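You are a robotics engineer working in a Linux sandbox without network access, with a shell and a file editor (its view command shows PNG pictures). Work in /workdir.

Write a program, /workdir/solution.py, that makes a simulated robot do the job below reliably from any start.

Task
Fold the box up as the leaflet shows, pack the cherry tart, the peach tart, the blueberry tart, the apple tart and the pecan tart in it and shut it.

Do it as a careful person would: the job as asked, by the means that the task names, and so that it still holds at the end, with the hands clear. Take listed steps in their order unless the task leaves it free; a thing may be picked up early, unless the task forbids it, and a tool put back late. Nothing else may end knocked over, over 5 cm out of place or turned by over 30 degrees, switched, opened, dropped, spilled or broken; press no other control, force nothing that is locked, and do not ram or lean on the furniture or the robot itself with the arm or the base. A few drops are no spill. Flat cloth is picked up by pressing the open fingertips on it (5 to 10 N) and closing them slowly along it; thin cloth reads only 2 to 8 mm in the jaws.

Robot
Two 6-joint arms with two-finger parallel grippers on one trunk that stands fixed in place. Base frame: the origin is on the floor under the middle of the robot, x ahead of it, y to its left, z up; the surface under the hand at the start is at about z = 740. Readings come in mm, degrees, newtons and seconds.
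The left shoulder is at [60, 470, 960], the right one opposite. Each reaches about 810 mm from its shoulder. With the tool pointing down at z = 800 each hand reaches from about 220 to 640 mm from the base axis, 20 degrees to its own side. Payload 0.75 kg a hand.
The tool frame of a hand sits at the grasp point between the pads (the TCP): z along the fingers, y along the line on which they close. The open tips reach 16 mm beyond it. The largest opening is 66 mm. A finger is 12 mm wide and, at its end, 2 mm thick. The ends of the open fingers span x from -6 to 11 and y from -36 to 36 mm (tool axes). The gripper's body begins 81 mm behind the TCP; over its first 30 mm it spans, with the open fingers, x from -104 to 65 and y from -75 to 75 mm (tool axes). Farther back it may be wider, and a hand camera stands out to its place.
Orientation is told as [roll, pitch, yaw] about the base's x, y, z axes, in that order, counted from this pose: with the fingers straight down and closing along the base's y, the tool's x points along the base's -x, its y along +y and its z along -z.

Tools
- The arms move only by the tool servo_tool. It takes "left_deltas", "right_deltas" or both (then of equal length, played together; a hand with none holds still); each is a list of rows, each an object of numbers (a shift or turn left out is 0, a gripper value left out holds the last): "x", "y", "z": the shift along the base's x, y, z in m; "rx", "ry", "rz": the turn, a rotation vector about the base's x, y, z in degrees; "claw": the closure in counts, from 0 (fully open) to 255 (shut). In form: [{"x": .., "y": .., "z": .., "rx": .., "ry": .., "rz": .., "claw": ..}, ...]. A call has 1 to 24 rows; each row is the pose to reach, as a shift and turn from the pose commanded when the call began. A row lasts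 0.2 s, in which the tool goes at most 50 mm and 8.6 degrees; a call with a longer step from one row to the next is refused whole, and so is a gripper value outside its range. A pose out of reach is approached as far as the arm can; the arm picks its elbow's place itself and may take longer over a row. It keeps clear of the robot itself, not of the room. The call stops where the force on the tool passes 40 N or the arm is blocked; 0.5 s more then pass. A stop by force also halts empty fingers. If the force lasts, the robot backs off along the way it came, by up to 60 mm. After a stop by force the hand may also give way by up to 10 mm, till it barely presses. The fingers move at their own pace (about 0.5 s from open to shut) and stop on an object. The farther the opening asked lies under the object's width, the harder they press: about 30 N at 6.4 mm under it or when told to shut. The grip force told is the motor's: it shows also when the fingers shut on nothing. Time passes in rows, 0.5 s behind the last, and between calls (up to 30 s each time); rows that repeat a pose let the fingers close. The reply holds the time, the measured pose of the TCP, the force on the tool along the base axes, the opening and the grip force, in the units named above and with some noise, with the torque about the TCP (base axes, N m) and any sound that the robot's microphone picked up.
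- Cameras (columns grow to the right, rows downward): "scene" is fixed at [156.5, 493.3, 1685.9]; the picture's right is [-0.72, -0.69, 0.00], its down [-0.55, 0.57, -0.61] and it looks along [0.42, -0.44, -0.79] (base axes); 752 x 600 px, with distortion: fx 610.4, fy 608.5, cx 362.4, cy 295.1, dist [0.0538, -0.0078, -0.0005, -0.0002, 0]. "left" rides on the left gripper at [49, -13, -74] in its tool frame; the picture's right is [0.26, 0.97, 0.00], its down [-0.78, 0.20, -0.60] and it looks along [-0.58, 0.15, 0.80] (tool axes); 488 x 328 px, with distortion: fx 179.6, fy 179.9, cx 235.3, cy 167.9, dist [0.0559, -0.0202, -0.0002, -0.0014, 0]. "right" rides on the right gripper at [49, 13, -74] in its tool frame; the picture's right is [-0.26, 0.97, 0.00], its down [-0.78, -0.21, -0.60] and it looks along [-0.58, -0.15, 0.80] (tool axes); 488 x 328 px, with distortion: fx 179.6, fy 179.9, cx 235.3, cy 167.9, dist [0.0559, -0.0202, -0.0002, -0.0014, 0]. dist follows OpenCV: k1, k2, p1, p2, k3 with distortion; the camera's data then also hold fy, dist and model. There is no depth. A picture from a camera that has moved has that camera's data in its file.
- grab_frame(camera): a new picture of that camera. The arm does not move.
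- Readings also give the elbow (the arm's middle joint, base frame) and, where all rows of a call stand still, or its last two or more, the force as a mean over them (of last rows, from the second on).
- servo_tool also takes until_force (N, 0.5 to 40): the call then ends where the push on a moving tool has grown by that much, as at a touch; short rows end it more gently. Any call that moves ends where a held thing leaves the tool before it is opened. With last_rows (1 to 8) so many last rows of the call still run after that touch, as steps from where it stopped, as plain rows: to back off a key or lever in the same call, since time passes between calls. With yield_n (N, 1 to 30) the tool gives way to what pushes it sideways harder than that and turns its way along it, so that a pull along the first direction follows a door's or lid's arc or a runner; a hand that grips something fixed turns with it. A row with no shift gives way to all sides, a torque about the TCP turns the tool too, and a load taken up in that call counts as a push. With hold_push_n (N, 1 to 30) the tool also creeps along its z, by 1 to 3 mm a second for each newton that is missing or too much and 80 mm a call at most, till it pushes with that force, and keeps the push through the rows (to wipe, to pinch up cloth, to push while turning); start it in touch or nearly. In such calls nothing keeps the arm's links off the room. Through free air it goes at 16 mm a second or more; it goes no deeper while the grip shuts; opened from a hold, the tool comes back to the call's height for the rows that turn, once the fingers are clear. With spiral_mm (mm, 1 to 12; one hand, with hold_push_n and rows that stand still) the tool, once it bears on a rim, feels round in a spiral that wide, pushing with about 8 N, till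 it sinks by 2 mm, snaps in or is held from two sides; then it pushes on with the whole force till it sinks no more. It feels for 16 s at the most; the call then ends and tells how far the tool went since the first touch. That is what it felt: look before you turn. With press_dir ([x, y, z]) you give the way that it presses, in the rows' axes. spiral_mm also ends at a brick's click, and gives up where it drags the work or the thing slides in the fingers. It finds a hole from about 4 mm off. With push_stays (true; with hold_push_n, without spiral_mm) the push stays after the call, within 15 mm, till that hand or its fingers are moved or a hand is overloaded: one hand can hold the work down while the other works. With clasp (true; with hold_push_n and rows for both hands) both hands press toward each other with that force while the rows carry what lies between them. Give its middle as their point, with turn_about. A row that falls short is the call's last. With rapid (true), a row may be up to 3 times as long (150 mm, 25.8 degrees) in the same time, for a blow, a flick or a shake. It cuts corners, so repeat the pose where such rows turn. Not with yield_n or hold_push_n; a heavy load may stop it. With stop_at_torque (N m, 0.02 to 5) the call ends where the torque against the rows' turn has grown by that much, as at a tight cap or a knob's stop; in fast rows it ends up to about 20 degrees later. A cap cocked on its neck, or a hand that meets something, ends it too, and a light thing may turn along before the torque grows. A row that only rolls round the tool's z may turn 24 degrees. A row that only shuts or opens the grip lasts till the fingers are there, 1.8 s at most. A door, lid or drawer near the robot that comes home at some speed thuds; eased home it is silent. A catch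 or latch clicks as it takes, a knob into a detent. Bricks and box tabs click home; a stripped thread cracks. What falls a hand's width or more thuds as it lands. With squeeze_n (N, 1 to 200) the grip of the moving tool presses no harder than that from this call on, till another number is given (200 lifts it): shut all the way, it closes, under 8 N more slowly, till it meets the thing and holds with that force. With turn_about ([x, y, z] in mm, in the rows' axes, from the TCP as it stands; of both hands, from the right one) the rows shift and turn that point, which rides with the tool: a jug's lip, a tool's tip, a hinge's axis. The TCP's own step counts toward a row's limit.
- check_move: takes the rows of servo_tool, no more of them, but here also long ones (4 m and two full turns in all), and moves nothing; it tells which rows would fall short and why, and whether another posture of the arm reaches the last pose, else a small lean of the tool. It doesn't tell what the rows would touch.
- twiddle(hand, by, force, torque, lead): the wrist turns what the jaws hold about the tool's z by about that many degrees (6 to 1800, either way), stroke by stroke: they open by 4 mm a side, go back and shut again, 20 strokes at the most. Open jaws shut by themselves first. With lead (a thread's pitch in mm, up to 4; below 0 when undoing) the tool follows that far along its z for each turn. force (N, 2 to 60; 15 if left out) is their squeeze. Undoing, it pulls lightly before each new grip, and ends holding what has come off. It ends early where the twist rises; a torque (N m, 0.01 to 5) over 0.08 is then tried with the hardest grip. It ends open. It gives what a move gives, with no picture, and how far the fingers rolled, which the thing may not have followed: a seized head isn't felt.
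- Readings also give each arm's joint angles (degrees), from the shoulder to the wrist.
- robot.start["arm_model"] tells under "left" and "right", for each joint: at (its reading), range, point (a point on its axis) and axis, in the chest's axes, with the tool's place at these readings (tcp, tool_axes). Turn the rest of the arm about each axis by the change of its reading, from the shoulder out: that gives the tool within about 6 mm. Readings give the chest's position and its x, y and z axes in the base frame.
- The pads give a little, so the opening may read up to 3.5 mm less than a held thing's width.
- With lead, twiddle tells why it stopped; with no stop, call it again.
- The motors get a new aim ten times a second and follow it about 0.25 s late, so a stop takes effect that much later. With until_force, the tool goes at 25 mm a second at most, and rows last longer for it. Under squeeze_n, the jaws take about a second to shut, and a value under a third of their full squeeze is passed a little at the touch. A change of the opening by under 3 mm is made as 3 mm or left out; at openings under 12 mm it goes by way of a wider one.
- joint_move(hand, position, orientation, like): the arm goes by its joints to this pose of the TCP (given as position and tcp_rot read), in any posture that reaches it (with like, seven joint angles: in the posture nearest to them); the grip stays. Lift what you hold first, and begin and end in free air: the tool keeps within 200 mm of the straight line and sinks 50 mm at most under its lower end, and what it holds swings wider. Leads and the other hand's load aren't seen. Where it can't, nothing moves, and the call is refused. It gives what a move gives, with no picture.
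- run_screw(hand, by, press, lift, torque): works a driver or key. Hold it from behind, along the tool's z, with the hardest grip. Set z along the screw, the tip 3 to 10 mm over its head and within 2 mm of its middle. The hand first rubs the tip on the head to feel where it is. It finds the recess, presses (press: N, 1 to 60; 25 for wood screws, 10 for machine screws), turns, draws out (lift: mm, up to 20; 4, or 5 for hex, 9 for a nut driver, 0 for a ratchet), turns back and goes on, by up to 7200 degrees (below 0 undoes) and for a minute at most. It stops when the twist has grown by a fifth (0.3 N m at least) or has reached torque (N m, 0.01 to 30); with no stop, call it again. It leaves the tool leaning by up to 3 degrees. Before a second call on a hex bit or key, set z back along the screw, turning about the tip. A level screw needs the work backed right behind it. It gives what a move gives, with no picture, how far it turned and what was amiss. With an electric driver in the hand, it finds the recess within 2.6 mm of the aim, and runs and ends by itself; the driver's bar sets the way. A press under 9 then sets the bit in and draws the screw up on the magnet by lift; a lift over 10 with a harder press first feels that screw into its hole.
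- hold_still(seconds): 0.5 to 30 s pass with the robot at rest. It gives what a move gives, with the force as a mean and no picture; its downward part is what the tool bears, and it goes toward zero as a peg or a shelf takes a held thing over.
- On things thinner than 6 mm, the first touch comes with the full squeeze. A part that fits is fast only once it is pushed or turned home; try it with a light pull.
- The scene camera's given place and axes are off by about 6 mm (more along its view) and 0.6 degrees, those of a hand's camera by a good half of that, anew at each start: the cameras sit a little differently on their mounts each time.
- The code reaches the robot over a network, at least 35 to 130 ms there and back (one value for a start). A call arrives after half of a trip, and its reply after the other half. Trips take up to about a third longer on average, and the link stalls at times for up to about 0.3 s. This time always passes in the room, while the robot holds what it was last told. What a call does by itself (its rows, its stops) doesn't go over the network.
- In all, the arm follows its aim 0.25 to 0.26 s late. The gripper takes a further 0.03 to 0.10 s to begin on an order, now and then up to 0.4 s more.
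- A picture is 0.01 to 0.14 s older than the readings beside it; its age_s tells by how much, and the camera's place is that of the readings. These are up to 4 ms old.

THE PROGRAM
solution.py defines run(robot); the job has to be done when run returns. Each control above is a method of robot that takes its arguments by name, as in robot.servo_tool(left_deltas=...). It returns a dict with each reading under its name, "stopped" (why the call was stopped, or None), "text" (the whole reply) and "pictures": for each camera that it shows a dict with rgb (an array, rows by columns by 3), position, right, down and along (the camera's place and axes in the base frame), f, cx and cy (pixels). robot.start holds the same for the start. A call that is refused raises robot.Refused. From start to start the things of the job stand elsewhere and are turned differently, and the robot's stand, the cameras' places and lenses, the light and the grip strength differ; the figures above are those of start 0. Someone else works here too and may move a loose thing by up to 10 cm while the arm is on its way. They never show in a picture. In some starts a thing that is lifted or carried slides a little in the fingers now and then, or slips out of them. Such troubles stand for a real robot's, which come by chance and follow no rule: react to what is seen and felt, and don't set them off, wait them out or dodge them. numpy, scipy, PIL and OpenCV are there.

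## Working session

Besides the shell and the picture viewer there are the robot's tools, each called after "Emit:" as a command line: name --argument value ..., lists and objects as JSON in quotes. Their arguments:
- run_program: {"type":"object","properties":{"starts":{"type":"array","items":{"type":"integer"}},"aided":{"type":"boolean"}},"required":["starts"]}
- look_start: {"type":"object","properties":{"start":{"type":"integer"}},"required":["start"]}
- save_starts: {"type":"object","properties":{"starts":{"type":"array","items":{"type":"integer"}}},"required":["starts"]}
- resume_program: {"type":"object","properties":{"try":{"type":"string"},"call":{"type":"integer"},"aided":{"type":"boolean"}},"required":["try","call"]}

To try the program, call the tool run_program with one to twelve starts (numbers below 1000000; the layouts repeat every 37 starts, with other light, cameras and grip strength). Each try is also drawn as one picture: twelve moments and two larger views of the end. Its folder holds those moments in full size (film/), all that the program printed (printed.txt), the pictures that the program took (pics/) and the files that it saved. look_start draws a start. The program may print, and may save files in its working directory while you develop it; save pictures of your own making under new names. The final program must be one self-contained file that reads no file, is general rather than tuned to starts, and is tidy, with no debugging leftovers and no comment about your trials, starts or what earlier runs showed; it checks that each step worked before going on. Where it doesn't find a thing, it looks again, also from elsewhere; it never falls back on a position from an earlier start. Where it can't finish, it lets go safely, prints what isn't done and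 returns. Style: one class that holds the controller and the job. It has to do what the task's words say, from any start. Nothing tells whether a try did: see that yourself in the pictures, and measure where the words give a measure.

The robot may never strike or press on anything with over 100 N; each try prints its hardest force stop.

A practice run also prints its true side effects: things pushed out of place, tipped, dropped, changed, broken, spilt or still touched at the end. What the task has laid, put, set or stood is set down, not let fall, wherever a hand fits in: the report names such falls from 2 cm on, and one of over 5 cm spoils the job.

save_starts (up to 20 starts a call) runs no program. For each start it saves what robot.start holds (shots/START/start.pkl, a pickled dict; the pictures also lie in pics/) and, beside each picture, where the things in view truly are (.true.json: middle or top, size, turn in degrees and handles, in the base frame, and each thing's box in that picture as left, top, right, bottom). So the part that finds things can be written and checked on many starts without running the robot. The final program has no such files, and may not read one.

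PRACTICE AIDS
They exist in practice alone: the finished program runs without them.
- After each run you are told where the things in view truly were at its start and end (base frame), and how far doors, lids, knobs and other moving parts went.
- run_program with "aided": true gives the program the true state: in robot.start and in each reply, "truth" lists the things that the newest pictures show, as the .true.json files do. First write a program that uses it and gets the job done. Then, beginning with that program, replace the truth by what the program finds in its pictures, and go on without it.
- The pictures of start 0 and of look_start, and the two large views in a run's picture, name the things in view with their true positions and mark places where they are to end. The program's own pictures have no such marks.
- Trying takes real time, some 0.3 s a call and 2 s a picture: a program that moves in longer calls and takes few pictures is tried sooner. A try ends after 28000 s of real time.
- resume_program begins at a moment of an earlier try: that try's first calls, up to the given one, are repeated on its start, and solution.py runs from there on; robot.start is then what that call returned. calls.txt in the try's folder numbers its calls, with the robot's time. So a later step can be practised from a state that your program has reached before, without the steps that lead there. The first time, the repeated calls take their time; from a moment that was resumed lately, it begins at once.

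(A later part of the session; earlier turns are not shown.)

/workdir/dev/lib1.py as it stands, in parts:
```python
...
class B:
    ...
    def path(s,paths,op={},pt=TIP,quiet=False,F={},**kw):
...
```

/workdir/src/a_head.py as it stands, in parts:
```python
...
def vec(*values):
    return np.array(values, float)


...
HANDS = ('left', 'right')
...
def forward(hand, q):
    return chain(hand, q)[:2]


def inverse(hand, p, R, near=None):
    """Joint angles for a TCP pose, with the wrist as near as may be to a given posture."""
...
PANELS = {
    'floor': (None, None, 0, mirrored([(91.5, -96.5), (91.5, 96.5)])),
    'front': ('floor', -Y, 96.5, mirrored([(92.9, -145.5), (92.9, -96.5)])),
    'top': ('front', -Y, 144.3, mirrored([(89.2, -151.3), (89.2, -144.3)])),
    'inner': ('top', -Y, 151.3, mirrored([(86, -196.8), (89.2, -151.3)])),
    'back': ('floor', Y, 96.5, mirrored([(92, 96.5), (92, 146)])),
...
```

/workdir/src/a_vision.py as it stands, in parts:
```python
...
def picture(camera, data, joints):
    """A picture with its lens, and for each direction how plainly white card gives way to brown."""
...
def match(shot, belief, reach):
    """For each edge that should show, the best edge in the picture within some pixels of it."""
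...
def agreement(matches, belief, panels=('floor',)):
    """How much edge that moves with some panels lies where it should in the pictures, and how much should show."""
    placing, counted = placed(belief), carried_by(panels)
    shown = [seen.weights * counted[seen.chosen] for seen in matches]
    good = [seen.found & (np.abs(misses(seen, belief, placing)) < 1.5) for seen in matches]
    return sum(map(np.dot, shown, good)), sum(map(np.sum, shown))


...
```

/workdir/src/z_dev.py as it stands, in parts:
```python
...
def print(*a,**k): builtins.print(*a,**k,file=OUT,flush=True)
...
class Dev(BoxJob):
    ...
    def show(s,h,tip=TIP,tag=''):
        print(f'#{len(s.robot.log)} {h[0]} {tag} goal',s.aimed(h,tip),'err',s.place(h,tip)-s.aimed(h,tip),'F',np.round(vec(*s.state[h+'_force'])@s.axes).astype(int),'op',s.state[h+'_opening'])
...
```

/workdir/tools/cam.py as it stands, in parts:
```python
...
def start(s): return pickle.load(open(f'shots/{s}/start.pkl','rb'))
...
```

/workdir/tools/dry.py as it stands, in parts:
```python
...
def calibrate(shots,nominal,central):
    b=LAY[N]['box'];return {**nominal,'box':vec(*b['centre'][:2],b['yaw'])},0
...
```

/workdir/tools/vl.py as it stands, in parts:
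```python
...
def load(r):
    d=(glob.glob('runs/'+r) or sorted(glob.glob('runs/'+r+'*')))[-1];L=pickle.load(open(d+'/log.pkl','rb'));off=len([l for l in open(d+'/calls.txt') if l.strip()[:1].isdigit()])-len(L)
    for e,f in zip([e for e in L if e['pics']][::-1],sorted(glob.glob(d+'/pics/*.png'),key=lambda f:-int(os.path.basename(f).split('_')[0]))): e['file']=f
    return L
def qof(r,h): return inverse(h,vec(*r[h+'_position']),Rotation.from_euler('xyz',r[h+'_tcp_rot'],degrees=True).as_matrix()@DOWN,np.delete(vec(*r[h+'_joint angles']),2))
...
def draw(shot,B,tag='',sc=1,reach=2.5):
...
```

```bash
cd /workdir; cat src/g_pack.py src/j_job.py src/z_dev.py; cat tools/sv.py; ls runs/082_start270103 runs/082_start270103/pics | head -120; free -m
```

```text
    # ---- Packing ----

    def crossing(self, hand):
        """The height at which a hand goes to and from the box."""
        return self.headroom() + 15 if hand == self.back else 90

    def holds_tart(self, hand):
        return self.arms[hand].opening == 0 and 30 < self.state[hand + '_opening'] < 56

    def seen_in_box(self, hand):
        """The places in the box at which a hand sees a tart."""
        sightings = sight_tarts(self.shoot(hand), self.belief(), vec(*self.box[:2], IN_BOX), 70)
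        places = [self.to_box(middle)[:2] for middle in name_tarts(sightings, FILLINGS).values()]
        return [place for place in places if np.abs(place).max() < 75]

    def count_in(self, hand, name):
        """Take a tart for packed if a hand sees one more in the box than there was."""
        for place in self.seen_in_box(hand):
            if all(np.linalg.norm(place - other) > 30 for other in self.packed.values()):
                self.packed[name] = place
                return True
        return False

    def hover(self, hand, middle, tilt, distance=0.0, height=0.0):
        """Bring the open fingers over a tart, or some way short of that, and take a picture."""
        way = (middle, vec(*middle[:2], TABLE + max(self.crossing(hand), 140)))
        R = self.axes.T @ easy_axes(hand, way, range(tilt, 42, 3))
        point = self.to_box(middle) + 45 * Z - distance * R[:, 2]
        self.travel(hand, point, R, HELD, WIDE, max(height, point[2]))
        return self.shoot(hand)

    def find_tart(self, hand, name, tilt):
        """Tell a tart's middle from two looks.  If it has been moved, its size tells whether it is on a board."""
        middle = self.tarts.pop(name)
        shot = self.hover(hand, middle, tilt, 85, self.crossing(hand))
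        places = [place for _, _, place in sight_tarts(shot, self.belief(), middle, 120)
                  if np.abs(self.to_box(place)[:2]).max() > 95
                  and all(np.linalg.norm(place - other) > 25 for other in self.tarts.values())]
        middle = min(places, key=lambda place: np.linalg.norm(place - middle), default=middle)
        moved = all(np.linalg.norm(middle - place) > 20 for place in self.served)
        shot = self.hover(hand, middle, tilt)
        ray = camera_pose(shot, self.belief())[0] - middle
        for height in (ON_BOARD, ON_TABLE):
            guess = middle + ray * (height - middle[2]) / ray[2]
            share, middle, by_size = measure_tart(shot, self.belief(), name, guess)
            if not moved or by_size[2] > height - 5:
                break
        self.expect(share > 0.5, 'it is not where it was')
        return middle

    def pick(self, hand, middle):
        """Take a tart gently by its rim and lift it."""
        point = self.to_box(middle)
        self.move(hand, [point + 15 * Z, point], tip=HELD, step=10)
        self.move(hand, point, tip=HELD, opening=0, least=8, squeeze_n=3.5)
        self.move(hand, point + 40 * Z, tip=HELD, step=12)
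        self.expect(self.holds_tart(hand), 'it is not in the fingers')

    def put(self, hand, slot):
        """Carry the tart in the fingers level to the box, and set it down on its floor."""
        point, tilt = vec(*slot, IN_BOX - TABLE + 1.5), np.degrees(np.arccos(-self.arms[hand].goal[1][2, 2]))
        R = self.lengthwise(hand, tilt, upright=False)
        self.travel(hand, (*slot, 90), R, HELD, height=self.crossing(hand))
        self.glance(hand)
        self.expect(self.holds_tart(hand), 'it has slipped from the fingers')
        self.attempt(hand, [(*slot, 80), point + 15 * Z, point], R, HELD, step=10)
        self.release(hand, 58)
        self.move(hand, (*slot, 90), tip=HELD, step=15)

    def free_slot(self, hand):
        """A place in the box with room for a tart: the middle, or else one at the hand's own end."""
        def merit(slot):
            room = min([52, *(np.linalg.norm(slot - other) for other in self.packed.values())])
            return room, not np.any(slot), slot[1] * self.end_of(hand)

        return max(SLOTS, key=merit)

    def pack(self, name):
        self.shift(405, self.lane, 0)
        if name not in self.tarts:
            self.make_way(self.front)
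            self.inspect(self.front)
            if self.count_in(self.front, name):
                return
            self.spot_tarts(self.tour(FURTHER_VIEWS + TART_VIEWS))
        self.expect(name in self.tarts, 'it cannot be found')
        hand = HANDS[int(self.tarts[name][1] < 0)]
        slot = self.free_slot(hand)
        way = self.to_base([(*slot, 10), (*slot, self.crossing(hand))])
        tilt = max(range(12, 40, 3),
                   key=lambda tilt: min(ease(hand, way, self.axes @ self.lengthwise(hand, tilt, upright=False)), 4))
        self.make_way(hand)
        self.pick(hand, self.find_tart(hand, name, tilt))
        self.put(hand, slot)
        self.expect(self.count_in(hand, name), 'it is not seen in the box')

    # ---- The job ----

    def stages(self):
        """What is to be done, in its order: its name, the step, and the panels that the step may leave anywhere."""
        yield 'find the blank', self.survey, None
        self.choose_lane(-235, 369, 50)
        ways = (-self.near, self.near)
        for k in ways:
            yield 'raise a side', partial(self.fold_side, k), (('side', k), ('front ear', k), ('back ear', k))
        for hand, ear in ((self.front, 'front ear'), (self.back, 'back ear')):
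            for k in ways:
                yield 'turn an ear in', partial(self.fold_ear, hand, k), (('side', k), (ear, k))
        yield 'lock the front wall', self.fold_front, ('front', 'inner')
        for k in ways[::-1]:
            yield 'fold a wing of the lid', partial(self.fold_wing, k), ('back', 'lid', ('wing', k))
        yield "fold the lid's flap", self.fold_flap, ('back', 'lid', 'flap')
        self.choose_lane(-130, 315, 20)
        for name in FILLINGS:
            yield f'pack the {name} tart', partial(self.pack, name), ('back', 'lid')
        yield 'shut the box', self.shut, ('back', 'lid', 'flap')

    def let_go(self):
        """Set down what a hand carries, open both, draw them back along their fingers and lift them clear."""
        for hand in HANDS:
            if self.holds_tart(hand):
                self.attempt(hand, (*self.aimed(hand)[:2], 8), step=5, until_force=8)
            self.release(hand, min(self.state[hand + '_opening'] + 20, WIDE))
            here, along = self.aimed(hand), self.pose(hand)[1][:, 2] @ self.axes
            if here[2] < self.headroom():
                back = here - 40 * along * (1, 1, along[2] < 0)
                self.attempt(hand, [back, (*back[:2], max(back[2], self.headroom()))], step=15)

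    def withdraw(self):
        self.let_go()
        for hand, side in SIDE.items():
            self.travel(hand, self.to_box(vec(380, 330 * side, TABLE + 250)), self.axes.T @ facing(0, 0, 0), height=250)

    def achieve(self, name, step, panels):
        """Do a step; where it fails, let go, see how things stand and try again."""
        for attempt in range(4):
            try:
                if attempt:
                    self.let_go()
                if attempt and panels is not None:
                    self.inspect(self.back if 'lid' in panels else self.front, *panels)
                step()
                return True
            except (RuntimeError, self.robot.Refused) as trouble:
                print(f'Trying to {name}: {trouble}.')
        return False

    def run(self):
        for hand in HANDS:
            self.take_over(hand)
        stages = self.stages()
        for name, step, panels in stages:
            if not self.achieve(name, step, panels):
                print('Not done:', ', '.join(dict.fromkeys([name, *(stage[0] for stage in stages)])))
                break
        self.achieve('withdraw', self.withdraw, None)

import builtins,pickle,traceback
np.set_printoptions(precision=1,suppress=True,linewidth=200)
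OUT=open('out.txt','w')
def print(*a,**k): builtins.print(*a,**k,file=OUT,flush=True)
NAMES={'front':'front wall','top':'wall top','inner':'inner wall','back':'back wall','lid':'lid','flap':'lid flap'}
for s_,n_ in ((-1,'left'),(1,'right')):
    for k_,m_ in (('side','side'),('front ear','front ear'),('back ear','back ear'),('wing','lid wing')): NAMES[k_,s_]=n_+' '+m_
SHORT={k:(k if isinstance(k,str) else {'side':'S','front ear':'FE','back ear':'BE','wing':'W'}[k[0]]+'-+'[k[1]>0]) for k in NAMES}
class Logged:
    def __init__(s,r): s.r=r;s.start=r.start;s.Refused=r.Refused;s.log=[];s.job=None;s.truth={};s.marks=[]
    def __getattr__(s,name):
        f=getattr(s.r,name)
        def call(**k):
            r=f(**k);j=s.job
            if name=='grab_frame': s.truth.update({t['name']:t for t in r.get('truth') or []})
            s.log.append(dict(kind='pic' if name=='grab_frame' else name,r={a:v for a,v in (j.state if name=='grab_frame' else r).items() if a not in('pictures','truth')},
                pics={c:{a:v for a,v in p.items() if a!='rgb'} for c,p in r.get('pictures',{}).items()} if name=='grab_frame' else {},truth=r.get('truth') if name=='grab_frame' else None,
                arms={h:dict(vars(a)) for h,a in j.arms.items()},belief=j.belief(),where=where()))
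            for l in r.get('text','').split('\n'):
                if 'heard' in l or 'out of reach' in l: print(f'   !{len(s.log)}',where(),l[:110])
            if r.get('stopped'): print(f'   !{len(s.log)}',where(),r['stopped'][:70])
            return r
        return call
def where():
    f=[f for f in traceback.extract_stack() if f.name not in('call','where','send','play','move','attempt','swing','travel','take_over','follow','shoot','glance','look','wait','<listcomp>','<genexpr>','approach','press','expect')][-1];return f'{f.name}:{f.lineno}'
def true_frame(truth):
    T={t['name'][4:]:t for t in truth or []};A=[];B=[]
    if '' in T: A.append((0,0));B.append(T['']['centre'][:2])
    for n,p in {'left side':(-91.5,0),'right side':(91.5,0),'front wall':(0,-96.5),'back wall':(0,96.5)}.items():
        if n in T: A.append(p);B.append(T[n]['pivot'][:2])
    if len(A)<2: return (*B[0],T['']['yaw']) if '' in T else None
    A=np.array(A,float);B=np.array(B);a=A-A.mean(0);c=B-B.mean(0)
    yaw=heading(((a*c).sum(),(a[:,0]*c[:,1]-a[:,1]*c[:,0]).sum()));return (*(B.mean(0)-about_z(yaw)[:2,:2]@A.mean(0)),yaw)
def true_angles(truth):
    T={t['name'][4:]:t for t in truth or []};A={k:T[n]['now'] for k,n in NAMES.items() if n in T};f=true_frame(truth)
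    if 'flap' in A and 'back' in A and 'lid' not in A and f:
        d=(vec(*T['lid flap']['pivot'])-vec(f[0],f[1],TABLE))@about_z(f[2])-on_panel('back',A,0,145);A['lid']=wrap(heading(d[1:])-A['back'])
    return A
def plain(o):
    if isinstance(o,np.ndarray): return ('A',o.tolist())
    if isinstance(o,SimpleNamespace): return ('N',plain(vars(o)))
    if isinstance(o,dict): return {k:plain(v) for k,v in o.items() if k not in('pictures','truth','robot')}
    if isinstance(o,(tuple,list)): return ('T',[plain(v) for v in o])
    return o.item() if isinstance(o,np.generic) else o
def unplain(o):
    if isinstance(o,dict): return {k:unplain(v) for k,v in o.items()}
    if isinstance(o,tuple): return np.array(o[1]) if o[0]=='A' else SimpleNamespace(**unplain(o[1])) if o[0]=='N' else tuple(unplain(v) for v in o[1])
    return o
_track=track;SHARES=[]
def track(*a):
    r=_track(*a);SHARES.append('%.2f'%r[1]);return r
class Dev(BoxJob):
    def glance(s,hand,*panels,**k):
        s.robot.truth={};SHARES.clear();old=s.box;ok=super().glance(hand,*panels,**k);s.robot.log[-2]['panels']=panels;T=list(s.robot.truth.values());f=true_frame(T);A=true_angles(T)
        d=lambda b:'(%.0f %.0f %.0f)'%(*s.to_box(vec(*b[:2],0))[:2],wrap(b[2]-s.box[2]))
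        tl=[t['tilt'] for t in T if t['name']=='box' and t['tilt']]
        print(f'[{len(s.robot.log)-1} {hand[0]} {where().split(":")[0]}]','/'.join(SHARES),'' if ok else 'FAIL','was'+d(old),*(['true'+d(f)] if f else []),*(['tilt',*tl] if tl else []),
              *[f'{SHORT[p]}={s.angles[p]:.0f}'+(f'/{A[p]:.0f}' if p in A else '') for p in NAMES if p in panels or (p in A and p!='top' and abs(A[p]-s.angles[p])>7)]);return ok
    def show(s,h,tip=TIP,tag=''):
        print(f'#{len(s.robot.log)} {h[0]} {tag} goal',s.aimed(h,tip),'err',s.place(h,tip)-s.aimed(h,tip),'F',np.round(vec(*s.state[h+'_force'])@s.axes).astype(int),'op',s.state[h+'_opening'])
    def probe(s,tag=''):
        s.robot.truth={};s.shoot(s.front);s.shoot('scene');T=list(s.robot.truth.values());f=true_frame(T);A=true_angles(T)
        print(f'<{len(s.robot.log)-1}>',tag,*([np.r_[s.to_box(vec(*f[:2],0))[:2],wrap(f[2]-s.box[2])]] if f else []),*[f'{SHORT[p]}={A[p]:.0f}' for p in getattr(s,'watch',NAMES) if p in A],'err',s.place(s.front)-s.aimed(s.front),'F',s.push(s.front).round(),'op',s.state[s.front+'_opening'],s.state[s.front+'_grasp_force'])
    def count_in(s,hand,name):
        s.robot.truth={};ok=super().count_in(hand,name);t=s.robot.truth.get(name+' tart');print('   in box',ok and s.packed[name],t and s.to_box(vec(*t['centre'])));return ok
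    def take_over(s,hand):
        if not STATE or s.robot.log: super().take_over(hand)
    def survey(s):
        super().survey();print('box',s.box,'bias',*[a.bias for a in s.arms.values()],'tarts',{k[:3]:v[:2].round().astype(int).tolist() for k,v in s.tarts.items()})
    def achieve(s,name,step,panels):
        s.stage=getattr(s,'stage',-1)+1
        if s.stage<FIRST: return True
        if s.stage>LAST: raise KeyboardInterrupt
        s.robot.marks.append((s.stage,len(s.robot.log),plain(vars(s))));print(f'== {s.stage} {name} call {len(s.robot.log)} t {s.state["time_s"]:.0f} box',s.box.round(),'lane',s.lane)
        return super().achieve(name,step,panels)
    def expect(s,c,complaint):
        if not c: print('   EXPECT',where())
        super().expect(c,complaint)
FIRST,LAST,STATE=0,99,None
STATES=[]
def run(robot):
    global FIRST,LAST,STATE
    if STATES: FIRST,LAST,STATE=min(STATES,key=lambda s:np.abs(vec(*unplain(s[2])['state']['left_joint angles'],*unplain(s[2])['state']['right_joint angles'],unplain(s[2])['state']['time_s'])-vec(*robot.start['left_joint angles'],*robot.start['right_joint angles'],robot.start['time_s'])).sum())
    r=Logged(robot);j=Dev(r);r.job=j
    if STATE: vars(j).update(unplain(STATE));j.stage=-1;j.set_frame(*j.box)
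    try: globals().get('experiment',Dev.run)(j)
    except KeyboardInterrupt: pass
    except Exception as e: print('EXC',repr(e),*[f'\n  {f.name}: {f.line[:130]}' for f in traceback.extract_tb(e.__traceback__)][-4:])
    print('time',j.state['time_s'],'calls',len(r.log));pickle.dump(r.log,open('log.pkl','wb'));pickle.dump(r.marks,open('marks.pkl','wb'))
"survey views of saved tries: how plainly each tart shows (camera data from the json only)"
import json
exec(open('tools/vl.py').read())
from lay import layouts
LAY=layouts()
def jshot(f):
    c=json.load(open(f[:-3]+'json'));cam=f.split('_')[-1][:-4]
    s=SimpleNamespace(camera=cam,q=None,rgb=cv2.imread(f)[:,:,::-1].astype(np.float32),lens=np.array([[c['f'],0,c['cx']],[0,c['fy'],c['cy']],[0,0,1]]),distortion=vec(*c['dist']))
    return s,{('axes',cam):Rotation.from_matrix(vec(c['right'],c['down'],c['along']).T).as_matrix(),('mount',cam):vec(*c['position'],0,0,0)}
def pics(d): return sorted(glob.glob(d+'/pics/*.png'),key=lambda f:int(os.path.basename(f).split('_')[0]))
if __name__=='__main__':
  src=open('src/a_wtarts.py').read().replace('if share > 0.65:','if 1:').replace('(score + share, name, place)','(score, share, name, place)').replace('likeness > 0.35','likeness > 0.2');exec(src)
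  out=[]
  for d in sorted(sum((glob.glob(f'runs/{r}_*') for r in sys.argv[1:]),[])):
    n=int(d.split('start')[1]);T=LAY[n%37];P=[f for f in pics(d) if '000_' not in f][:5]
    for name in FILLINGS:
        if name+' tart' not in T: continue
        t=vec(*T[name+' tart']['centre']);h='left' if t[1]>0 else 'right';row=[]
        for f in [f for f in P if h in f or 'scene' in f]:
            s,B=jshot(f);S=[x for x in sight_tarts(s,B,t,40) if np.linalg.norm(x[3]-t)<40]
            best=max(S,key=lambda x:min(x[0]-.35,0)*5+x[1],default=(0,0));eye,ax=camera_pose(s,B)
            ring=project(s,B,t+FACE*Z+20.5*vec(*[(cos(a),sin(a),0) for a in range(0,360,10)]));w=min(cv2.minAreaRect(ring.astype(np.float32))[1])
            row.append((best[0],best[1],w,*ring.mean(0)))
        out.append((n,name,t,row));ok=[r[0]>.35 and r[1]>.65 for r in row]
        if sum(ok[:2])<1 or max(r[1] for r in row[:2])<.8: print(n,n%37,name,t[:2],*['| %.2f %.2f w%.0f'%r[:3] for r in row])
  pickle.dump(out,open('v/sv.pkl','wb'));print(len(out))
runs/082_start270103:
calls.txt
film
film.png
pics
printed.txt
solution.py

runs/082_start270103/pics:
000_left.json
000_left.png
000_right.json
000_right.png
000_scene.json
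000_scene.png
010_left.json
010_left.png
011_right.json
011_right.png
016_left.json
016_left.png
017_right.json
017_right.png
024_left.json
024_left.png
025_right.json
025_right.png
033_left.json
033_left.png
034_right.json
034_right.png
042_left.json
042_left.png
043_right.json
043_right.png
044_scene.json
044_scene.png
051_left.json
051_left.png
052_right.json
052_right.png
058_left.json
058_left.png
059_right.json
059_right.png
064_left.json
064_left.png
065_right.json
065_right.png
073_left.json
073_left.png
074_right.json
074_right.png
081_left.json
081_left.png
082_right.json
082_right.png
083_scene.json
083_scene.png
098_left.json
098_left.png
099_right.json
099_right.png
104_left.json
104_left.png
105_right.json
105_right.png
116_left.json
116_left.png
118_right.json
118_right.png
125_left.json
125_left.png
126_right.json
126_right.png
133_left.json
133_left.png
134_right.json
134_right.png
135_scene.json
135_scene.png
141_left.json
141_left.png
142_right.json
142_right.png
147_left.json
147_left.png
148_right.json
148_right.png
152_left.json
152_left.png
154_right.json
154_right.png
160_left.json
160_left.png
161_right.json
161_right.png
168_left.json
168_left.png
169_right.json
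169_right.png
170_scene.json
170_scene.png
183_left.json
183_left.png
184_right.json
184_right.png
189_left.json
189_left.png
190_right.json
190_right.png
196_left.json
196_left.png
197_right.json
197_right.png
203_left.json
203_left.png
204_right.json
204_right.png
211_left.json
               total        used        free      shared  buff/cache   available
Mem:            3984         274        3762          13         143        3710
Swap:              0           0           0
```

```bash
cd /workdir; cat src/b_motion.py; cat src/h_shut.py
```

```text
    # ---- Where the arms are ----

    def joints(self, hand):
        """The joint angles as read, refined by the finer reading of the tool's pose."""
        near = np.delete(vec(*self.state[hand + '_joint angles']), 2)
        R = Rotation.from_euler('xyz', self.state[hand + '_tcp_rot'], degrees=True).as_matrix() @ DOWN
        return inverse(hand, vec(*self.state[hand + '_position']), R, near)

    def pose(self, hand):
        """The TCP's true pose in the base frame."""
        return forward(hand, self.joints(hand) + self.arms[hand].bias)

    def tool_point(self, tip, opening):
        return vec(tip[0], tip[1] * opening / 2, tip[2])

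    def place(self, hand, tip=TIP):
        """Where a point of the fingers is, in the box frame."""
        p, R = self.pose(hand)
        return self.to_box(p + R @ self.tool_point(tip, self.state[hand + '_opening']))

    def aimed(self, hand, tip=TIP):
        """Where a point of the fingers was last sent, in the box frame."""
        arm = self.arms[hand]
        return self.to_box(arm.goal[0] + arm.goal[1] @ self.tool_point(tip, arm.opening))

    def to_box(self, point):
        return (point - self.origin) @ self.axes

    def to_base(self, point):
        return self.origin + np.asarray(point, float) @ self.axes.T

    def set_frame(self, x, y, yaw):
        self.box, self.origin, self.axes = vec(x, y, yaw), vec(x, y, TABLE), about_z(yaw)

    # ---- Moving ----

    def take_over(self, hand):
        """Start afresh from where the arm stands, with a commanded pose that is known exactly."""
        arm = self.arms[hand]
        arm.q, arm.goal = self.joints(hand), self.pose(hand)
        arm.way, arm.force = np.zeros(6), np.zeros(3)
        arm.command = p, R = forward(hand, arm.q - slack(hand, arm.q)[0])
        with suppress(self.robot.Refused):
            self.note(self.robot.joint_move(
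                hand=hand, position=p.tolist(), like=np.insert(arm.q, 2, 0).tolist(),
                orientation=Rotation.from_matrix(R @ DOWN).as_euler('xyz', degrees=True).tolist()))

    def command(self, hand, row):
        """The pose to ask for so that the soft arm reaches a row's pose and pushes with its force."""
        arm = self.arms[hand]
        q = inverse(hand, row.p, row.R, arm.q + arm.bias) - arm.bias
        arm.way = arm.way + (np.sign(q - arm.q) - arm.way) * (1 - np.exp(-np.abs(q - arm.q) / 0.06))
        arm.q, arm.goal, arm.opening, arm.force = q, (row.p, row.R), row.opening, row.force
        sag, friction = slack(hand, q)
        p, R, points, axes = chain(hand, q)
        torque = np.sum(np.cross(p + R @ row.tip - points, row.force) * axes, axis=1) / 1000
        asked = q - sag + friction * arm.way + torque / STIFFNESS
        if np.any(asked < JOINT_MIN) or np.any(asked > JOINT_MAX):
            raise RuntimeError(f'the {hand} hand cannot reach its place')
        return asked

    def rows(self, hand, points, R=None, tip=TIP, opening=None, force=None, step=35.0, least=1):
        """Rows that lead a point of the fingers through places in the box frame.

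        R and opening are one value, reached at the first place, or one for each place.  The
        force grows to its new value over the whole way."""
        arm = self.arms[hand]
        points = np.atleast_2d(np.asarray(points, float))
        last = (self.aimed(hand, tip), self.axes.T @ arm.goal[1], arm.opening)
        turns = np.broadcast_to(last[1] if R is None else R, (len(points), 3, 3))
        openings = np.broadcast_to(last[2] if opening is None else opening, len(points))
        path = []
        for target in zip(points, turns, openings):
            shift, swing, gape = target[0] - last[0], rotvec(target[1] @ last[1].T), target[2] - last[2]
            count = int(np.ceil(max(np.linalg.norm(shift) / step, np.linalg.norm(swing) / min(7, step),
                                    abs(gape) / (8 if tip[1] else 22), 1)))
            path += [(last[0] + shift * t, turn(swing * t) @ last[1], last[2] + gape * t)
                     for t in np.arange(1, count + 1) / count]
            last = target
        path += [last] * (least - len(path))
        change = 0 if force is None else self.axes @ vec(*force) - arm.force
        rows = []
        for i, (point, axes, gape) in enumerate(path):
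            axes, local = self.axes @ axes, self.tool_point(tip, gape)
            rows.append(SimpleNamespace(p=self.to_base(point) - axes @ local, R=axes, opening=float(gape),
                                        tip=local, force=arm.force + change * (i + 1) / len(path)))
        return rows

    def play(self, rows, **options):
        """Play rows for one hand or both.  Tells whether they ran to their end."""
        count = max(map(len, rows.values()))
        rows = {hand: own + own[-1:] * (count - len(own)) for hand, own in rows.items()}
        pushes = {hand: arm.force for hand, arm in self.arms.items() if hand not in rows and np.any(arm.force)}
        reached, stop = self.send(rows, options)
        for hand, force in pushes.items() if stop else ():
            self.send({hand: self.rows(hand, self.aimed(hand), force=force @ self.axes, least=3)}, {})
        if 'left the tool' in stop:
            # Card that slides out of a pinch ends a call, but does no harm.
            first = min(reached + 1, count - 1)
            return count == 1 or self.play({hand: own[first:] for hand, own in rows.items()}, **options)
        return reached == count

    def steps(self, rows):
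        """The poses to ask for, in steps that the robot accepts, each with the number of its row."""
        kept = {hand: dict(vars(self.arms[hand])) for hand in rows}
        last = {hand: inverse(hand, *self.arms[hand].command, self.arms[hand].q) for hand in rows}
        steps = []
        try:
            for number, together in enumerate(zip(*rows.values())):
                asked = {hand: self.command(hand, row) for hand, row in zip(rows, together)}
                parts = 1
                for hand in rows:
                    (p0, R0), (p1, R1) = forward(hand, last[hand]), forward(hand, asked[hand])
                    parts = max(parts, np.linalg.norm(p1 - p0) / 47, np.linalg.norm(rotvec(R1 @ R0.T)) / 8.1,
                                np.abs(asked[hand] - last[hand]).max() / 8.1)
                for t in np.arange(1, np.ceil(parts) + 1) / np.ceil(parts):
                    steps.append((number, {hand: (*forward(hand, last[hand] + t * (asked[hand] - last[hand])),
                                                  self.arms[hand].opening) for hand in rows}))
                last = asked
        except RuntimeError:
            for hand in rows:
                vars(self.arms[hand]).update(kept[hand])
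            raise
        return steps

    def send(self, rows, options):
        """Send rows to the robot.  Tells how many of them it got through, and why it stopped."""
        steps = self.steps(rows)
        size = int(np.ceil(len(steps) / np.ceil(len(steps) / 24)))
        for first in range(0, len(steps), size):
            numbers, poses = zip(*steps[first:first + size])
            self.note(self.robot.servo_tool(**{hand + '_deltas': [self.delta(hand, *pose[hand]) for pose in poses]
                                               for hand in rows}, **options))
            for hand in rows:
                self.arms[hand].command = poses[-1][hand][:2]
            stop = self.state['stopped'] or ''
            short = [hand for hand in rows if hand + ' hand out of reach' in self.state['text']]
            for hand in HANDS if stop else short:
                self.take_over(hand)
            if stop or short:
                row = re.search(r'row (\d+)', stop)
                return numbers[min(int(row.group(1)), len(numbers)) - 1 if row else 0], stop
        return steps[-1][0] + 1, ''

    def delta(self, hand, p, R, opening):
        p0, R0 = self.arms[hand].command
        values = (*(p - p0) / 1000, *rotvec(R @ R0.T), np.clip(255 * (1 - opening / WIDE), 0, 255))
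        return dict(zip(('x', 'y', 'z', 'rx', 'ry', 'rz', 'claw'), map(float, values)))

    def note(self, reply):
        self.state = reply
        self.clicked |= 'click' in reply['text']

    def wait(self, seconds):
        self.note(self.robot.hold_still(seconds=seconds))

    def move(self, hand, *way, **how):
        if not self.attempt(hand, *way, **how):
            raise RuntimeError(f'the {hand} hand was stopped')

    def attempt(self, hand, points, R=None, tip=TIP, opening=None, force=None, step=35.0, least=1, **options):
        """Move where a stop does no harm."""
        return self.play({hand: self.rows(hand, points, R, tip, opening, force, step, least)}, **options)

    def stay(self, hand):
        """Take the place where the hand has got to for its aim."""
        arm = self.arms[hand]
        arm.q, arm.goal = self.joints(hand), self.pose(hand)

    def push(self, hand):
        """The force with which the hand reads to push, in the box frame."""
        return -vec(*self.state[hand + '_force']) @ self.axes

    def swing(self, hand, point, R, tip=TIP, opening=None):
        """Go through free air to a pose in the box frame by the joints, which suits large turns."""
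        arm = self.arms[hand]
        end = self.rows(hand, point, R, tip, opening, (0, 0, 0))[-1]
        start, goal = arm.q + arm.bias, inverse(hand, end.p, end.R)
        count = int(np.ceil(max(np.max(np.abs(goal - start) / vec(4, 4, 4, 7, 7, 7)), 3)))
        poses = [forward(hand, q) for q in np.linspace(start, goal, count + 1)]
        lows = np.array([(p + HULL @ axes.T)[:, 2].min() for p, axes in poses])
        dips = np.maximum(np.linspace(lows[0], lows[-1], count + 1) - lows, 0)
        rows = [SimpleNamespace(**{**vars(end), 'p': p + dip * Z, 'R': axes}) for (p, axes), dip in zip(poses, dips)]
        if not self.play({hand: rows[1:]}):
            raise RuntimeError(f'the {hand} hand was stopped')

    def travel(self, hand, point, R, tip=TIP, opening=None, height=90.0, step=35.0):
        """Rise, cross over at a safe height and come down to a place."""
        here = self.aimed(hand)
        if here[2] < height - 1:
            self.move(hand, vec(*here[:2], height), force=(0, 0, 0))
        self.swing(hand, vec(*point[:2], max(height, point[2])), R, tip, opening)
        if point[2] < height:
            self.move(hand, point, tip=tip, step=step)

    def approach(self, hand, point, R, tip=TIP, opening=None, height=90.0):
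        """Come down to a place at the box, with a last look at the box from above that place."""
        above = vec(*point[:2], height)
        self.travel(hand, above, R, tip, opening, height)
        if height > 50 and not self.glance(hand):
            self.inspect(hand)
            self.travel(hand, above, R, tip, opening, height)
        self.move(hand, [above, point], R, tip)

    def press(self, hand, x, y, R, force, looking=True):
        """Hold the card down with the shut fingers."""
        there = np.any(self.arms[hand].force) and np.linalg.norm(self.aimed(hand)[:2] - (x, y)) < 80
        self.let_up(hand)
        go = self.approach if looking and not there else self.travel
        go(hand, (x, y, 14), R, opening=0, height=14 if there else 90)
        self.move(hand, (x, y, CARD + 1), step=4)
        self.move(hand, (x, y, CARD + 1), force=(0, 0, -force), least=4)

    def let_up(self, hand):
        """Take the push off a hand and lift it clear of the card."""
        if np.any(self.arms[hand].force):
            here = self.place(hand)
            self.move(hand, here + Z, force=(0, 0, 0), least=3)
            self.move(hand, here + 14 * Z, step=7)

    def release(self, hand, opening):
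        """Open the fingers in one step, and only then lift the limit on their squeeze."""
        self.arms[hand].opening = opening
        self.attempt(hand, self.place(hand), force=(0, 0, 0), least=4)
        self.attempt(hand, self.aimed(hand), squeeze_n=200)

    def touch_down(self, hand, tip):
        """Lower a fingertip in small steps until it lags behind, and tell its height there."""
        start, lags, pushes = self.aimed(hand, tip), [], []
        for depth in np.arange(0, 8, 0.7):
            self.move(hand, start - depth * Z, tip=tip)
            lags.append(self.place(hand, tip)[2] - self.aimed(hand, tip)[2])
            pushes.append(-self.push(hand)[2])
            if lags[-1] > min(lags) + 1.7 or (pushes[-1] > min(pushes) + 4.5 and lags[-1] > min(lags) + 0.6):
                break
        self.stay(hand)
        return self.place(hand, tip)[2]

    # ---- Shutting ----

    def swing_lid(self):
        """Push the lid most of the way over, while the other hand keeps the box from sliding."""
        front, back = self.front, self.back
        rest = vec(self.angles['back'] - 10, self.angles['lid'])

        def behind(wall, lid, y=250.0):
            return on_panel('lid', {'back': wall, 'lid': lid}, 0, y, -1)

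        self.let_up(front)
        self.travel(front, (0, -112, 30), self.lengthwise(front, 56), opening=0, height=110)
        self.move(front, (0, -100, 30), step=6)
        self.travel(back, behind(*rest, 360), self.lengthwise(back, 72), opening=0, height=220)
        self.move(back, [behind(*a) for a in np.linspace((*rest, 295), (82, max(6, rest[1]), 250), 7)], step=15)
        self.move(back, [behind(86, a) for a in np.linspace(max(6, rest[1]) + 8, 66, 8)],
                  np.array([self.lengthwise(back, t) for t in np.linspace(70, 50, 8)]), step=10)
        self.angles.update(back=86, lid=68)

    def tuck_flap(self):
        """Take the lid's corner between the fingers, push the flap in and lower the lid until the flap is inside."""
        front, back = self.front, self.back
        high = (3, -SIDE[front], 16)

        def corner(*stages, above=0.0, **how):
            points, turns, gapes = [], [], []
            for lid, flap in stages:
                angles = {'back': 88, 'lid': lid, 'flap': flap}
                top = on_panel('lid', angles, 0, 303, 0)
                span = top - on_panel('flap', angles, 0, 356, 0)
                points.append(top + above * Z)
                turns.append(self.lengthwise(front, heading(span[1:])))
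                gapes.append(np.linalg.norm(span))
            return self.rows(front, points, np.array(turns), high, gapes, **how)

        self.move(front, [(0, -165, 60), (0, -165, 160)], step=25)
        flap = self.angles['flap']
        self.play({front: corner((66, flap), above=30, step=25)})
        self.glance(front, 'lid')
        self.play({front: corner((66, flap), (72, flap), step=5)})
        self.move(back, self.aimed(back) + vec(0, 15, 25), step=10)
        self.move(back, [(0, 120, 100), (0, 120, 40)], self.lengthwise(back, 40), step=25)
        stand = vec(0, 100, 40)
        self.move(back, stand, step=5)
        rows = corner((72, 70), (72, 88), (73, 108), force=(0, 1.7, 0), step=7)
        self.play({front: rows, back: self.rows(back, stand, force=(0, -1.7, 0), least=len(rows))})
        self.play({front: corner((77, 106), (85, 102), step=3)})
        top = vec(*self.aimed(front, high)[:2], self.place(front, high)[2])
        rows = self.rows(front, [top, top], np.array([self.lengthwise(front, t) for t in (27, 3)]), high, (34, 60),
                         force=(0, 0, 0), step=4)
        self.play({front: rows, back: self.rows(back, stand + 3 * Y, force=(0, 0, 0), least=len(rows))})

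    def square_up(self):
        """Push the back wall of a box that is nearly shut upright, against the other hand."""
        front, back = self.front, self.back
        ends = {hand: self.end_of(hand) * Y for hand in HANDS}
        for hand, end in ends.items():
            self.travel(hand, 130 * end + 40 * Z, self.lengthwise(hand, 45), opening=0, height=110)
        self.play({hand: self.rows(hand, 100 * end + 40 * Z, force=-2 * end, step=4) for hand, end in ends.items()})
        self.play({hand: self.rows(hand, 103 * end + 40 * Z, force=(0, 0, 0), least=3) for hand, end in ends.items()})
        self.move(front, [(0, -120, 45), (0, -120, 100)], step=15)
        self.move(front, (0, -61.5, 90), self.lengthwise(front, 3), (3, -SIDE[front], 16), 60, step=15)

    def press_lid(self):
        """Press the lid down level with one fingertip, while the other hand stands behind the back wall."""
        front, back = self.front, self.back
        self.move(front, (0, -61.5, 51), tip=(3, -SIDE[front], 16), step=3, least=8)
        self.wait(6)
        self.move(back, self.aimed(back) + vec(0, 25, 25), force=(0, 0, 0), step=8)
        self.stand_back(back, 230)

    def check_lid(self):
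        """See how the lid stands.  The walls' edges look the same with it wide open, but then the tarts show."""
        self.angles.update(back=89, lid=91, flap=89)
        try:
            self.inspect(self.front, 'back', 'lid')
        finally:
            if self.seen_in_box(self.front):
                self.angles.update(back=52, lid=35, flap=60)

    def gape(self):
        """By how many degrees the lid stands up from level."""
        return 180 - self.angles['back'] - self.angles['lid']

    def shut(self):
        if self.gape() > 20:
            self.shift(405, self.lane, 0)
            self.swing_lid()
            self.tuck_flap()
        else:
            self.square_up()
        self.press_lid()
        self.check_lid()
        self.expect(self.gape() < 2.5 and self.angles['back'] > 84, 'the lid does not stay shut')
```

```bash
cd /workdir; cat runs/082_start270103/pics/051_left.json; echo; cat runs/082_start270103/pics/000_left.json; echo; sed -n 45,100p runs/082_start270103/calls.txt | cut -c1-200; cat runs/082_start270103/printed.txt; cat tools/vl.py | head -60; ls runs/082*
```

```text
{"position": [290.4, 155.6, 1127.5], "right": [-0.2577, 0.966, -0.0208], "down": [0.7185, 0.206, 0.6643], "along": [0.646, 0.1562, -0.7472], "f": 179.6, "cx": 235.3, "cy": 167.9, "fy": 179.9, "dist": [0.0559, -0.0202, -0.0002, -0.0014, 0], "model": "radial", "age_s": 0.029}
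{"position": [278.7, 120.1, 1113.3], "right": [-0.2554, 0.9667, 0.0134], "down": [0.78, 0.1979, 0.5936], "along": [0.5713, 0.162, -0.8046], "f": 179.6, "cx": 235.3, "cy": 167.9, "fy": 179.9, "dist": [0.0559, -0.0202, -0.0002, -0.0014, 0], "model": "radial", "age_s": 0.041}
45 67.6 s servo_tool
46 68.7 s hold_still
47 68.9 s grab_frame
48 69.1 s grab_frame
49 72.6 s servo_tool
50 76.0 s servo_tool
51 77.2 s hold_still
52 77.3 s grab_frame
53 77.5 s grab_frame
54 78.4 s servo_tool
55 81.9 s servo_tool
56 82.7 s servo_tool
57 86.2 s servo_tool
58 87.3 s hold_still
59 87.4 s grab_frame
60 87.6 s grab_frame
61 88.7 s servo_tool
62 91.4 s servo_tool
63 92.4 s servo_tool
64 95.1 s servo_tool
65 96.2 s hold_still
66 96.3 s grab_frame
67 96.5 s grab_frame
68 96.7 s grab_frame
69 108.3 s servo_tool
70 109.1 s servo_tool
71 110.6 s servo_tool
72 112.1 s servo_tool
73 113.0 s servo_tool
74 114.4 s servo_tool
75 116.0 s servo_tool
76 120.3 s servo_tool
77 122.0 s servo_tool
78 126.2 s servo_tool
79 127.3 s hold_still
80 127.5 s grab_frame
81 127.6 s grab_frame
82 131.5 s servo_tool
83 135.1 s servo_tool
84 136.7 s hold_still
85 137.4 s grab_frame
86 139.8 s grab_frame
87 142.3 s servo_tool
88 163.6 s servo_tool
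89 185.3 s servo_tool
90 217.4 s servo_tool
91 235.3 s hold_still
92 256.1 s grab_frame
93 286.2 s grab_frame
94 287.8 s servo_tool
95 291.2 s servo_tool
96 292.2 s servo_tool
97 295.7 s servo_tool
98 297.0 s hold_still
99 297.3 s grab_frame
100 297.8 s grab_frame
Trying to find the blank: the pictures of the blank do not agree.
Trying to find the blank: the pictures of the blank do not agree.
Trying to find the blank: the pictures of the blank do not agree.
"offline vision bench"
import sys,glob,pickle,time,os;sys.path.insert(0,'tools')
from mont import mont
for f in sorted(glob.glob('src/a_*.py')): exec(open(f).read())
_z=open('src/z_dev.py').read();exec(_z[_z.index('NAMES='):_z.index('class Logged')]);exec(_z[_z.index('def true_frame'):_z.index('def plain')])
np.set_printoptions(precision=2,suppress=True,linewidth=200)
def load(r):
    d=(glob.glob('runs/'+r) or sorted(glob.glob('runs/'+r+'*')))[-1];L=pickle.load(open(d+'/log.pkl','rb'));off=len([l for l in open(d+'/calls.txt') if l.strip()[:1].isdigit()])-len(L)
    for e,f in zip([e for e in L if e['pics']][::-1],sorted(glob.glob(d+'/pics/*.png'),key=lambda f:-int(os.path.basename(f).split('_')[0]))): e['file']=f
    return L
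def qof(r,h): return inverse(h,vec(*r[h+'_position']),Rotation.from_euler('xyz',r[h+'_tcp_rot'],degrees=True).as_matrix()@DOWN,np.delete(vec(*r[h+'_joint angles']),2))
def shot_of(e):
    (k,c),=e['pics'].items();c=c if 'rgb' in c else {**c,'rgb':cv2.imread(e['file'])[:,:,::-1]};s=picture(k,c,{h:qof(e['r'],h) for h in HANDS});s.e=e;return s
def nominal(n):
    s=pickle.load(open(f'shots/{n}/start.pkl','rb')) if isinstance(n,int) else n;B={p:0. for p in PANELS}
    for k,c in s['pictures'].items():
        M=Rotation.from_matrix(np.array([c['right'],c['down'],c['along']]).T).as_matrix()
        if k=='scene': B['axes',k]=M;B['mount',k]=vec(*c['position'],0,0,0)
        else: B['axes',k]=forward(k,qof(s,k))[1].T@M;B['mount',k]=vec(48.7,-12.8*SIDE[k],-74,0,0,0);B['bias',k]=np.zeros(6)
    return B
def draw(shot,B,tag='',sc=1,reach=2.5):
    im=shot.rgb[:,:,::-1].astype(np.uint8);im=(im*np.where(shot.clear,1,.6)[...,None]+np.where(shot.clear[...,None],0,(50,0,0))).astype(np.uint8)
    m=match(shot,B,reach);r=misses(m,B,placed(B));uv=project(shot,B,in_base(B['box'],edge_ends(placed(B),m.chosen)[0]));o=np.zeros(2)
    if shot.camera=='scene':
        c=project(shot,B,in_base(B['box'],vec(0,80,30)));o=np.clip(c-(244,164),0,(752-488,600-328)).astype(int);im=im[o[1]:o[1]+328,o[0]:o[0]+488]
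    im=cv2.resize(im,None,fx=sc,fy=sc,interpolation=cv2.INTER_CUBIC)
    for p,f,x in zip(uv,m.found,r): cv2.circle(im,tuple((((p-o+.5)*sc-.5)*16).astype(int)),int(12*max(1,sc/1.5)),(0,200,0) if f and abs(x)<1 else (0,200,255) if f else (0,0,255),-1,cv2.LINE_AA,4)
    if shot.camera!='scene': im=cv2.rotate(im,cv2.ROTATE_180)
    cv2.putText(im,str(tag),(5,20),0,.6,(0,0,255),2);return im
def show(ims,c=3,s=1): cv2.imwrite('v/a.png',mont(ims,c,s))
def truths(L,A=None):
    "true frame and angles at every picture, carried forward"
    A={p:0. for p in PANELS} if A is None else dict(A);out={};f=None
    for i,e in enumerate(L):
        if e['pics']:
            A.update(true_angles(e['truth']));f=true_frame(e['truth']) or f
            if f: out[i+1]={**A,'box':vec(*f)}
    return out
runs/082_start144332:
pics
printed.txt
solution.py

runs/082_start192402:
pics
printed.txt
solution.py

runs/082_start270103:
calls.txt
film
film.png
pics
printed.txt
solution.py

runs/082_start366315:
calls.txt
film
film.png
pics
printed.txt
solution.py

runs/082_start458804:
calls.txt
film
film.png
pics
printed.txt
solution.py

runs/082_start521709:
calls.txt
film
film.png
pics
printed.txt
solution.py

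runs/082_start55526:
pics
printed.txt
solution.py

runs/082_start629008:
pics
printed.txt
solution.py

runs/082_start732617:
pics
printed.txt
solution.py

runs/082_start862123:
pics
printed.txt
solution.py

runs/082_start962031:
calls.txt
film
film.png
pics
printed.txt
solution.py

runs/082_start99914:
pics
printed.txt
solution.py
```

Emit:
save_starts --starts '[270103]'

```text
shots/270103: start.pkl, pics/000_scene.true.json, pics/000_right.true.json, pics/000_left.true.json
```

```bash
cd /workdir; ls runs/082_start270103/pics/*.png | sed 's/.*\///' | head -100 | tr '\n' ' '; for s in 144332 55526 629008; do echo; ls runs/082_start$s/pics | wc -l; cat runs/082_start$s/printed.txt; done
```

```text
000_left.png 000_right.png 000_scene.png 010_left.png 011_right.png 016_left.png 017_right.png 024_left.png 025_right.png 033_left.png 034_right.png 042_left.png 043_right.png 044_scene.png 051_left.png 052_right.png 058_left.png 059_right.png 064_left.png 065_right.png 073_left.png 074_right.png 081_left.png 082_right.png 083_scene.png 098_left.png 099_right.png 104_left.png 105_right.png 116_left.png 118_right.png 125_left.png 126_right.png 133_left.png 134_right.png 135_scene.png 141_left.png 142_right.png 147_left.png 148_right.png 152_left.png 154_right.png 160_left.png 161_right.png 168_left.png 169_right.png 170_scene.png 183_left.png 184_right.png 189_left.png 190_right.png 196_left.png 197_right.png 203_left.png 204_right.png 211_left.png 212_right.png 213_scene.png 219_left.png 220_right.png 224_left.png 225_right.png 230_left.png 231_right.png 237_left.png 238_right.png 245_left.png 246_right.png 247_scene.png 260_left.png 261_right.png 265_left.png 266_right.png 272_left.png 273_right.png 280_left.png 281_right.png 287_left.png 288_right.png 289_scene.png 295_left.png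 296_right.png 300_left.png 301_right.png 306_left.png 307_right.png 313_left.png 314_right.png 320_left.png 321_right.png 322_scene.png 324_left.png 325_scene.png 330_right.png 331_scene.png 342_left.png 343_scene.png 345_left.png 346_scene.png 352_right.png 
50

50

50
```

```bash
cd /workdir; cat > tools/rp.py <<'E'
"replay surveys of a final-build try from its pictures' json (joint angles from the camera's place)"
import json,resource
exec(open('tools/vl.py').read())
def rss(): return resource.getrusage(resource.RUSAGE_SELF).ru_maxrss//1024
def pics(d): return sorted(glob.glob(d+'/pics/*.png'),key=lambda f:int(os.path.basename(f).split('_')[0]))
def start_of(n):
    f=f'shots/{n}/start.pkl'
    if not os.path.exists(f): f=next(g for g in glob.glob('shots/*/start.pkl') if int(g.split('/')[1])%37==n%37)
    return pickle.load(open(f,'rb'))
def mounts(s):
    B={p:0. for p in PANELS};B.update({('bias',h):np.zeros(6) for h in HANDS})
    for k,c in s['pictures'].items():
        M=Rotation.from_matrix(np.array([c['right'],c['down'],c['along']]).T).as_matrix()
        p,R=forward(k,qof(s,k)) if k in HANDS else (np.zeros(3),np.eye(3))
        B['axes',k]=R.T@M;B['mount',k]=vec(*(c['position']-p)@R,0,0,0)
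    return B
def raws(files,B):
    Q={};out=[]
    for f in files:
        c=json.load(open(f[:-3]+'json'));k=f.split('_')[-1][:-4];c['rgb']=cv2.imread(f)[:,:,::-1]
        if k in HANDS:
            R=Rotation.from_matrix(vec(c['right'],c['down'],c['along']).T).as_matrix()@B['axes',k].T
            Q[k]=inverse(k,vec(*c['position'])-R@B['mount',k][:3],R)
        out.append((k,c,dict(Q)))
    return out
E
cat > /tmp/t1.py <<'E'
exec(open('tools/rp.py').read())
B=mounts(start_of(270103));P=pics('runs/082_start270103')[3:]
print('base',rss())
for a in range(4):
    R=raws(P[22*a:22*a+22],B)
    sides=[picture(*r) for r in R[:11]];shots=[picture(*r) for r in R[11:]];print('pictures',rss(),shots[0].edges.dtype)
    t=time.time();b,m=calibrate(shots,{**B,'box':vec(400,0,180)},shots[:2]+shots[-1:])
    print(a,'misfits',m,b['box'],'rss',rss(),'t %.1f'%(time.time()-t),[sorted(s.widened) for s in shots])
    print('  ',[ '%d/%d'%agreement([match(s,b,2.5)],b) for s in shots]);print('  ',b['bias','left'],b['bias','right'],b['mount','scene'])
    del sides,shots
E
python3 /tmp/t1.py; python3 -c "
import json;print([ (t['name'],t.get('centre'),t.get('yaw')) for t in (lambda x:x if isinstance(x,list) else x.get('things',x))(json.load(open('/workdir/shots/270103/pics/000_scene.true.json')))][:3])"
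```

```text
base 83
pictures 399 float32
0 misfits 2 [398.73 147.64 143.12] rss 498 t 9.5 [[3, 5], [3, 5], [5], [3], [4], [3], [6], [3], [5], [3], [4, 6]]
   ['217/232', '189/192', '167/173', '43/90', '140/153', '1/51', '153/155', '0/21', '157/162', '46/66', '212/220']
   [ 0.3  -0.16  0.17 -0.1  -0.14  1.31] [-0.31 -0.18  0.12  1.86  0.52  5.3 ] [ 253.28  964.48 1881.65   -0.64    0.09    0.06]
pictures 498 float32
1 misfits 2 [398.7  147.93 143.03] rss 499 t 10.5 [[3, 5], [3, 5], [5], [3], [4], [3], [6], [3], [5], [3], [4, 6]]
   ['217/232', '190/194', '170/174', '48/88', '138/155', '3/53', '151/155', '0/20', '158/164', '48/63', '214/219']
   [ 0.29 -0.1   0.18 -0.1  -0.13  1.22] [-0.42 -0.1   0.15  2.08  0.55  5.32] [ 254.07  964.84 1881.95   -0.65    0.13    0.14]
pictures 499 float32
2 misfits 1 [398.12 147.89 142.98] rss 499 t 9.0 [[3, 5], [3, 5], [5], [3], [4], [3], [6], [3], [5], [3], [4, 6]]
   ['223/234', '190/193', '169/174', '62/87', '139/155', '5/53', '153/156', '0/19', '154/161', '46/54', '215/220']
   [ 0.33 -0.08  0.16 -0.13 -0.11  1.22] [-0.42 -0.21  0.33  2.19  0.51  5.37] [ 254.16  964.89 1881.82   -0.65    0.17    0.17]
pictures 499 float32
3 misfits 1 [398.21 147.84 143.01] rss 501 t 9.2 [[3, 5], [3, 5], [5], [3], [4], [3], [6], [3], [5], [3], [4, 6]]
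   ['220/231', '190/194', '170/174', '64/84', '138/155', '6/53', '155/159', '0/20', '148/162', '45/49', '215/221']
   [ 0.34 -0.09  0.19 -0.11 -0.13  1.27] [-0.5  -0.2   0.33  2.21  0.54  5.27] [ 254.    964.83 1881.82   -0.65    0.15    0.14]
[('box', [401.0, 148.0, 741.0], 143.0), ('cherry tart', [445.0, -520.0, 760.0], 2.0), ('box inside', None, 143.0)]
```

```bash
cd /workdir; cat > /tmp/t2.py <<'E'
exec(open('tools/rp.py').read())
B=mounts(start_of(270103));P=pics('runs/082_start270103')[3:]
a=3
R=raws(P[22*a:22*a+22],B)
shots=[picture(*r) for r in R[11:]]
b,m=calibrate(shots,{**B,'box':vec(400,0,180)},shots[:2]+shots[-1:])
show([draw(s,b,f'{i} {s.camera}') for i,s in enumerate(shots)],4)
E
python3 /tmp/t2.py
```

```text
(no output)
```

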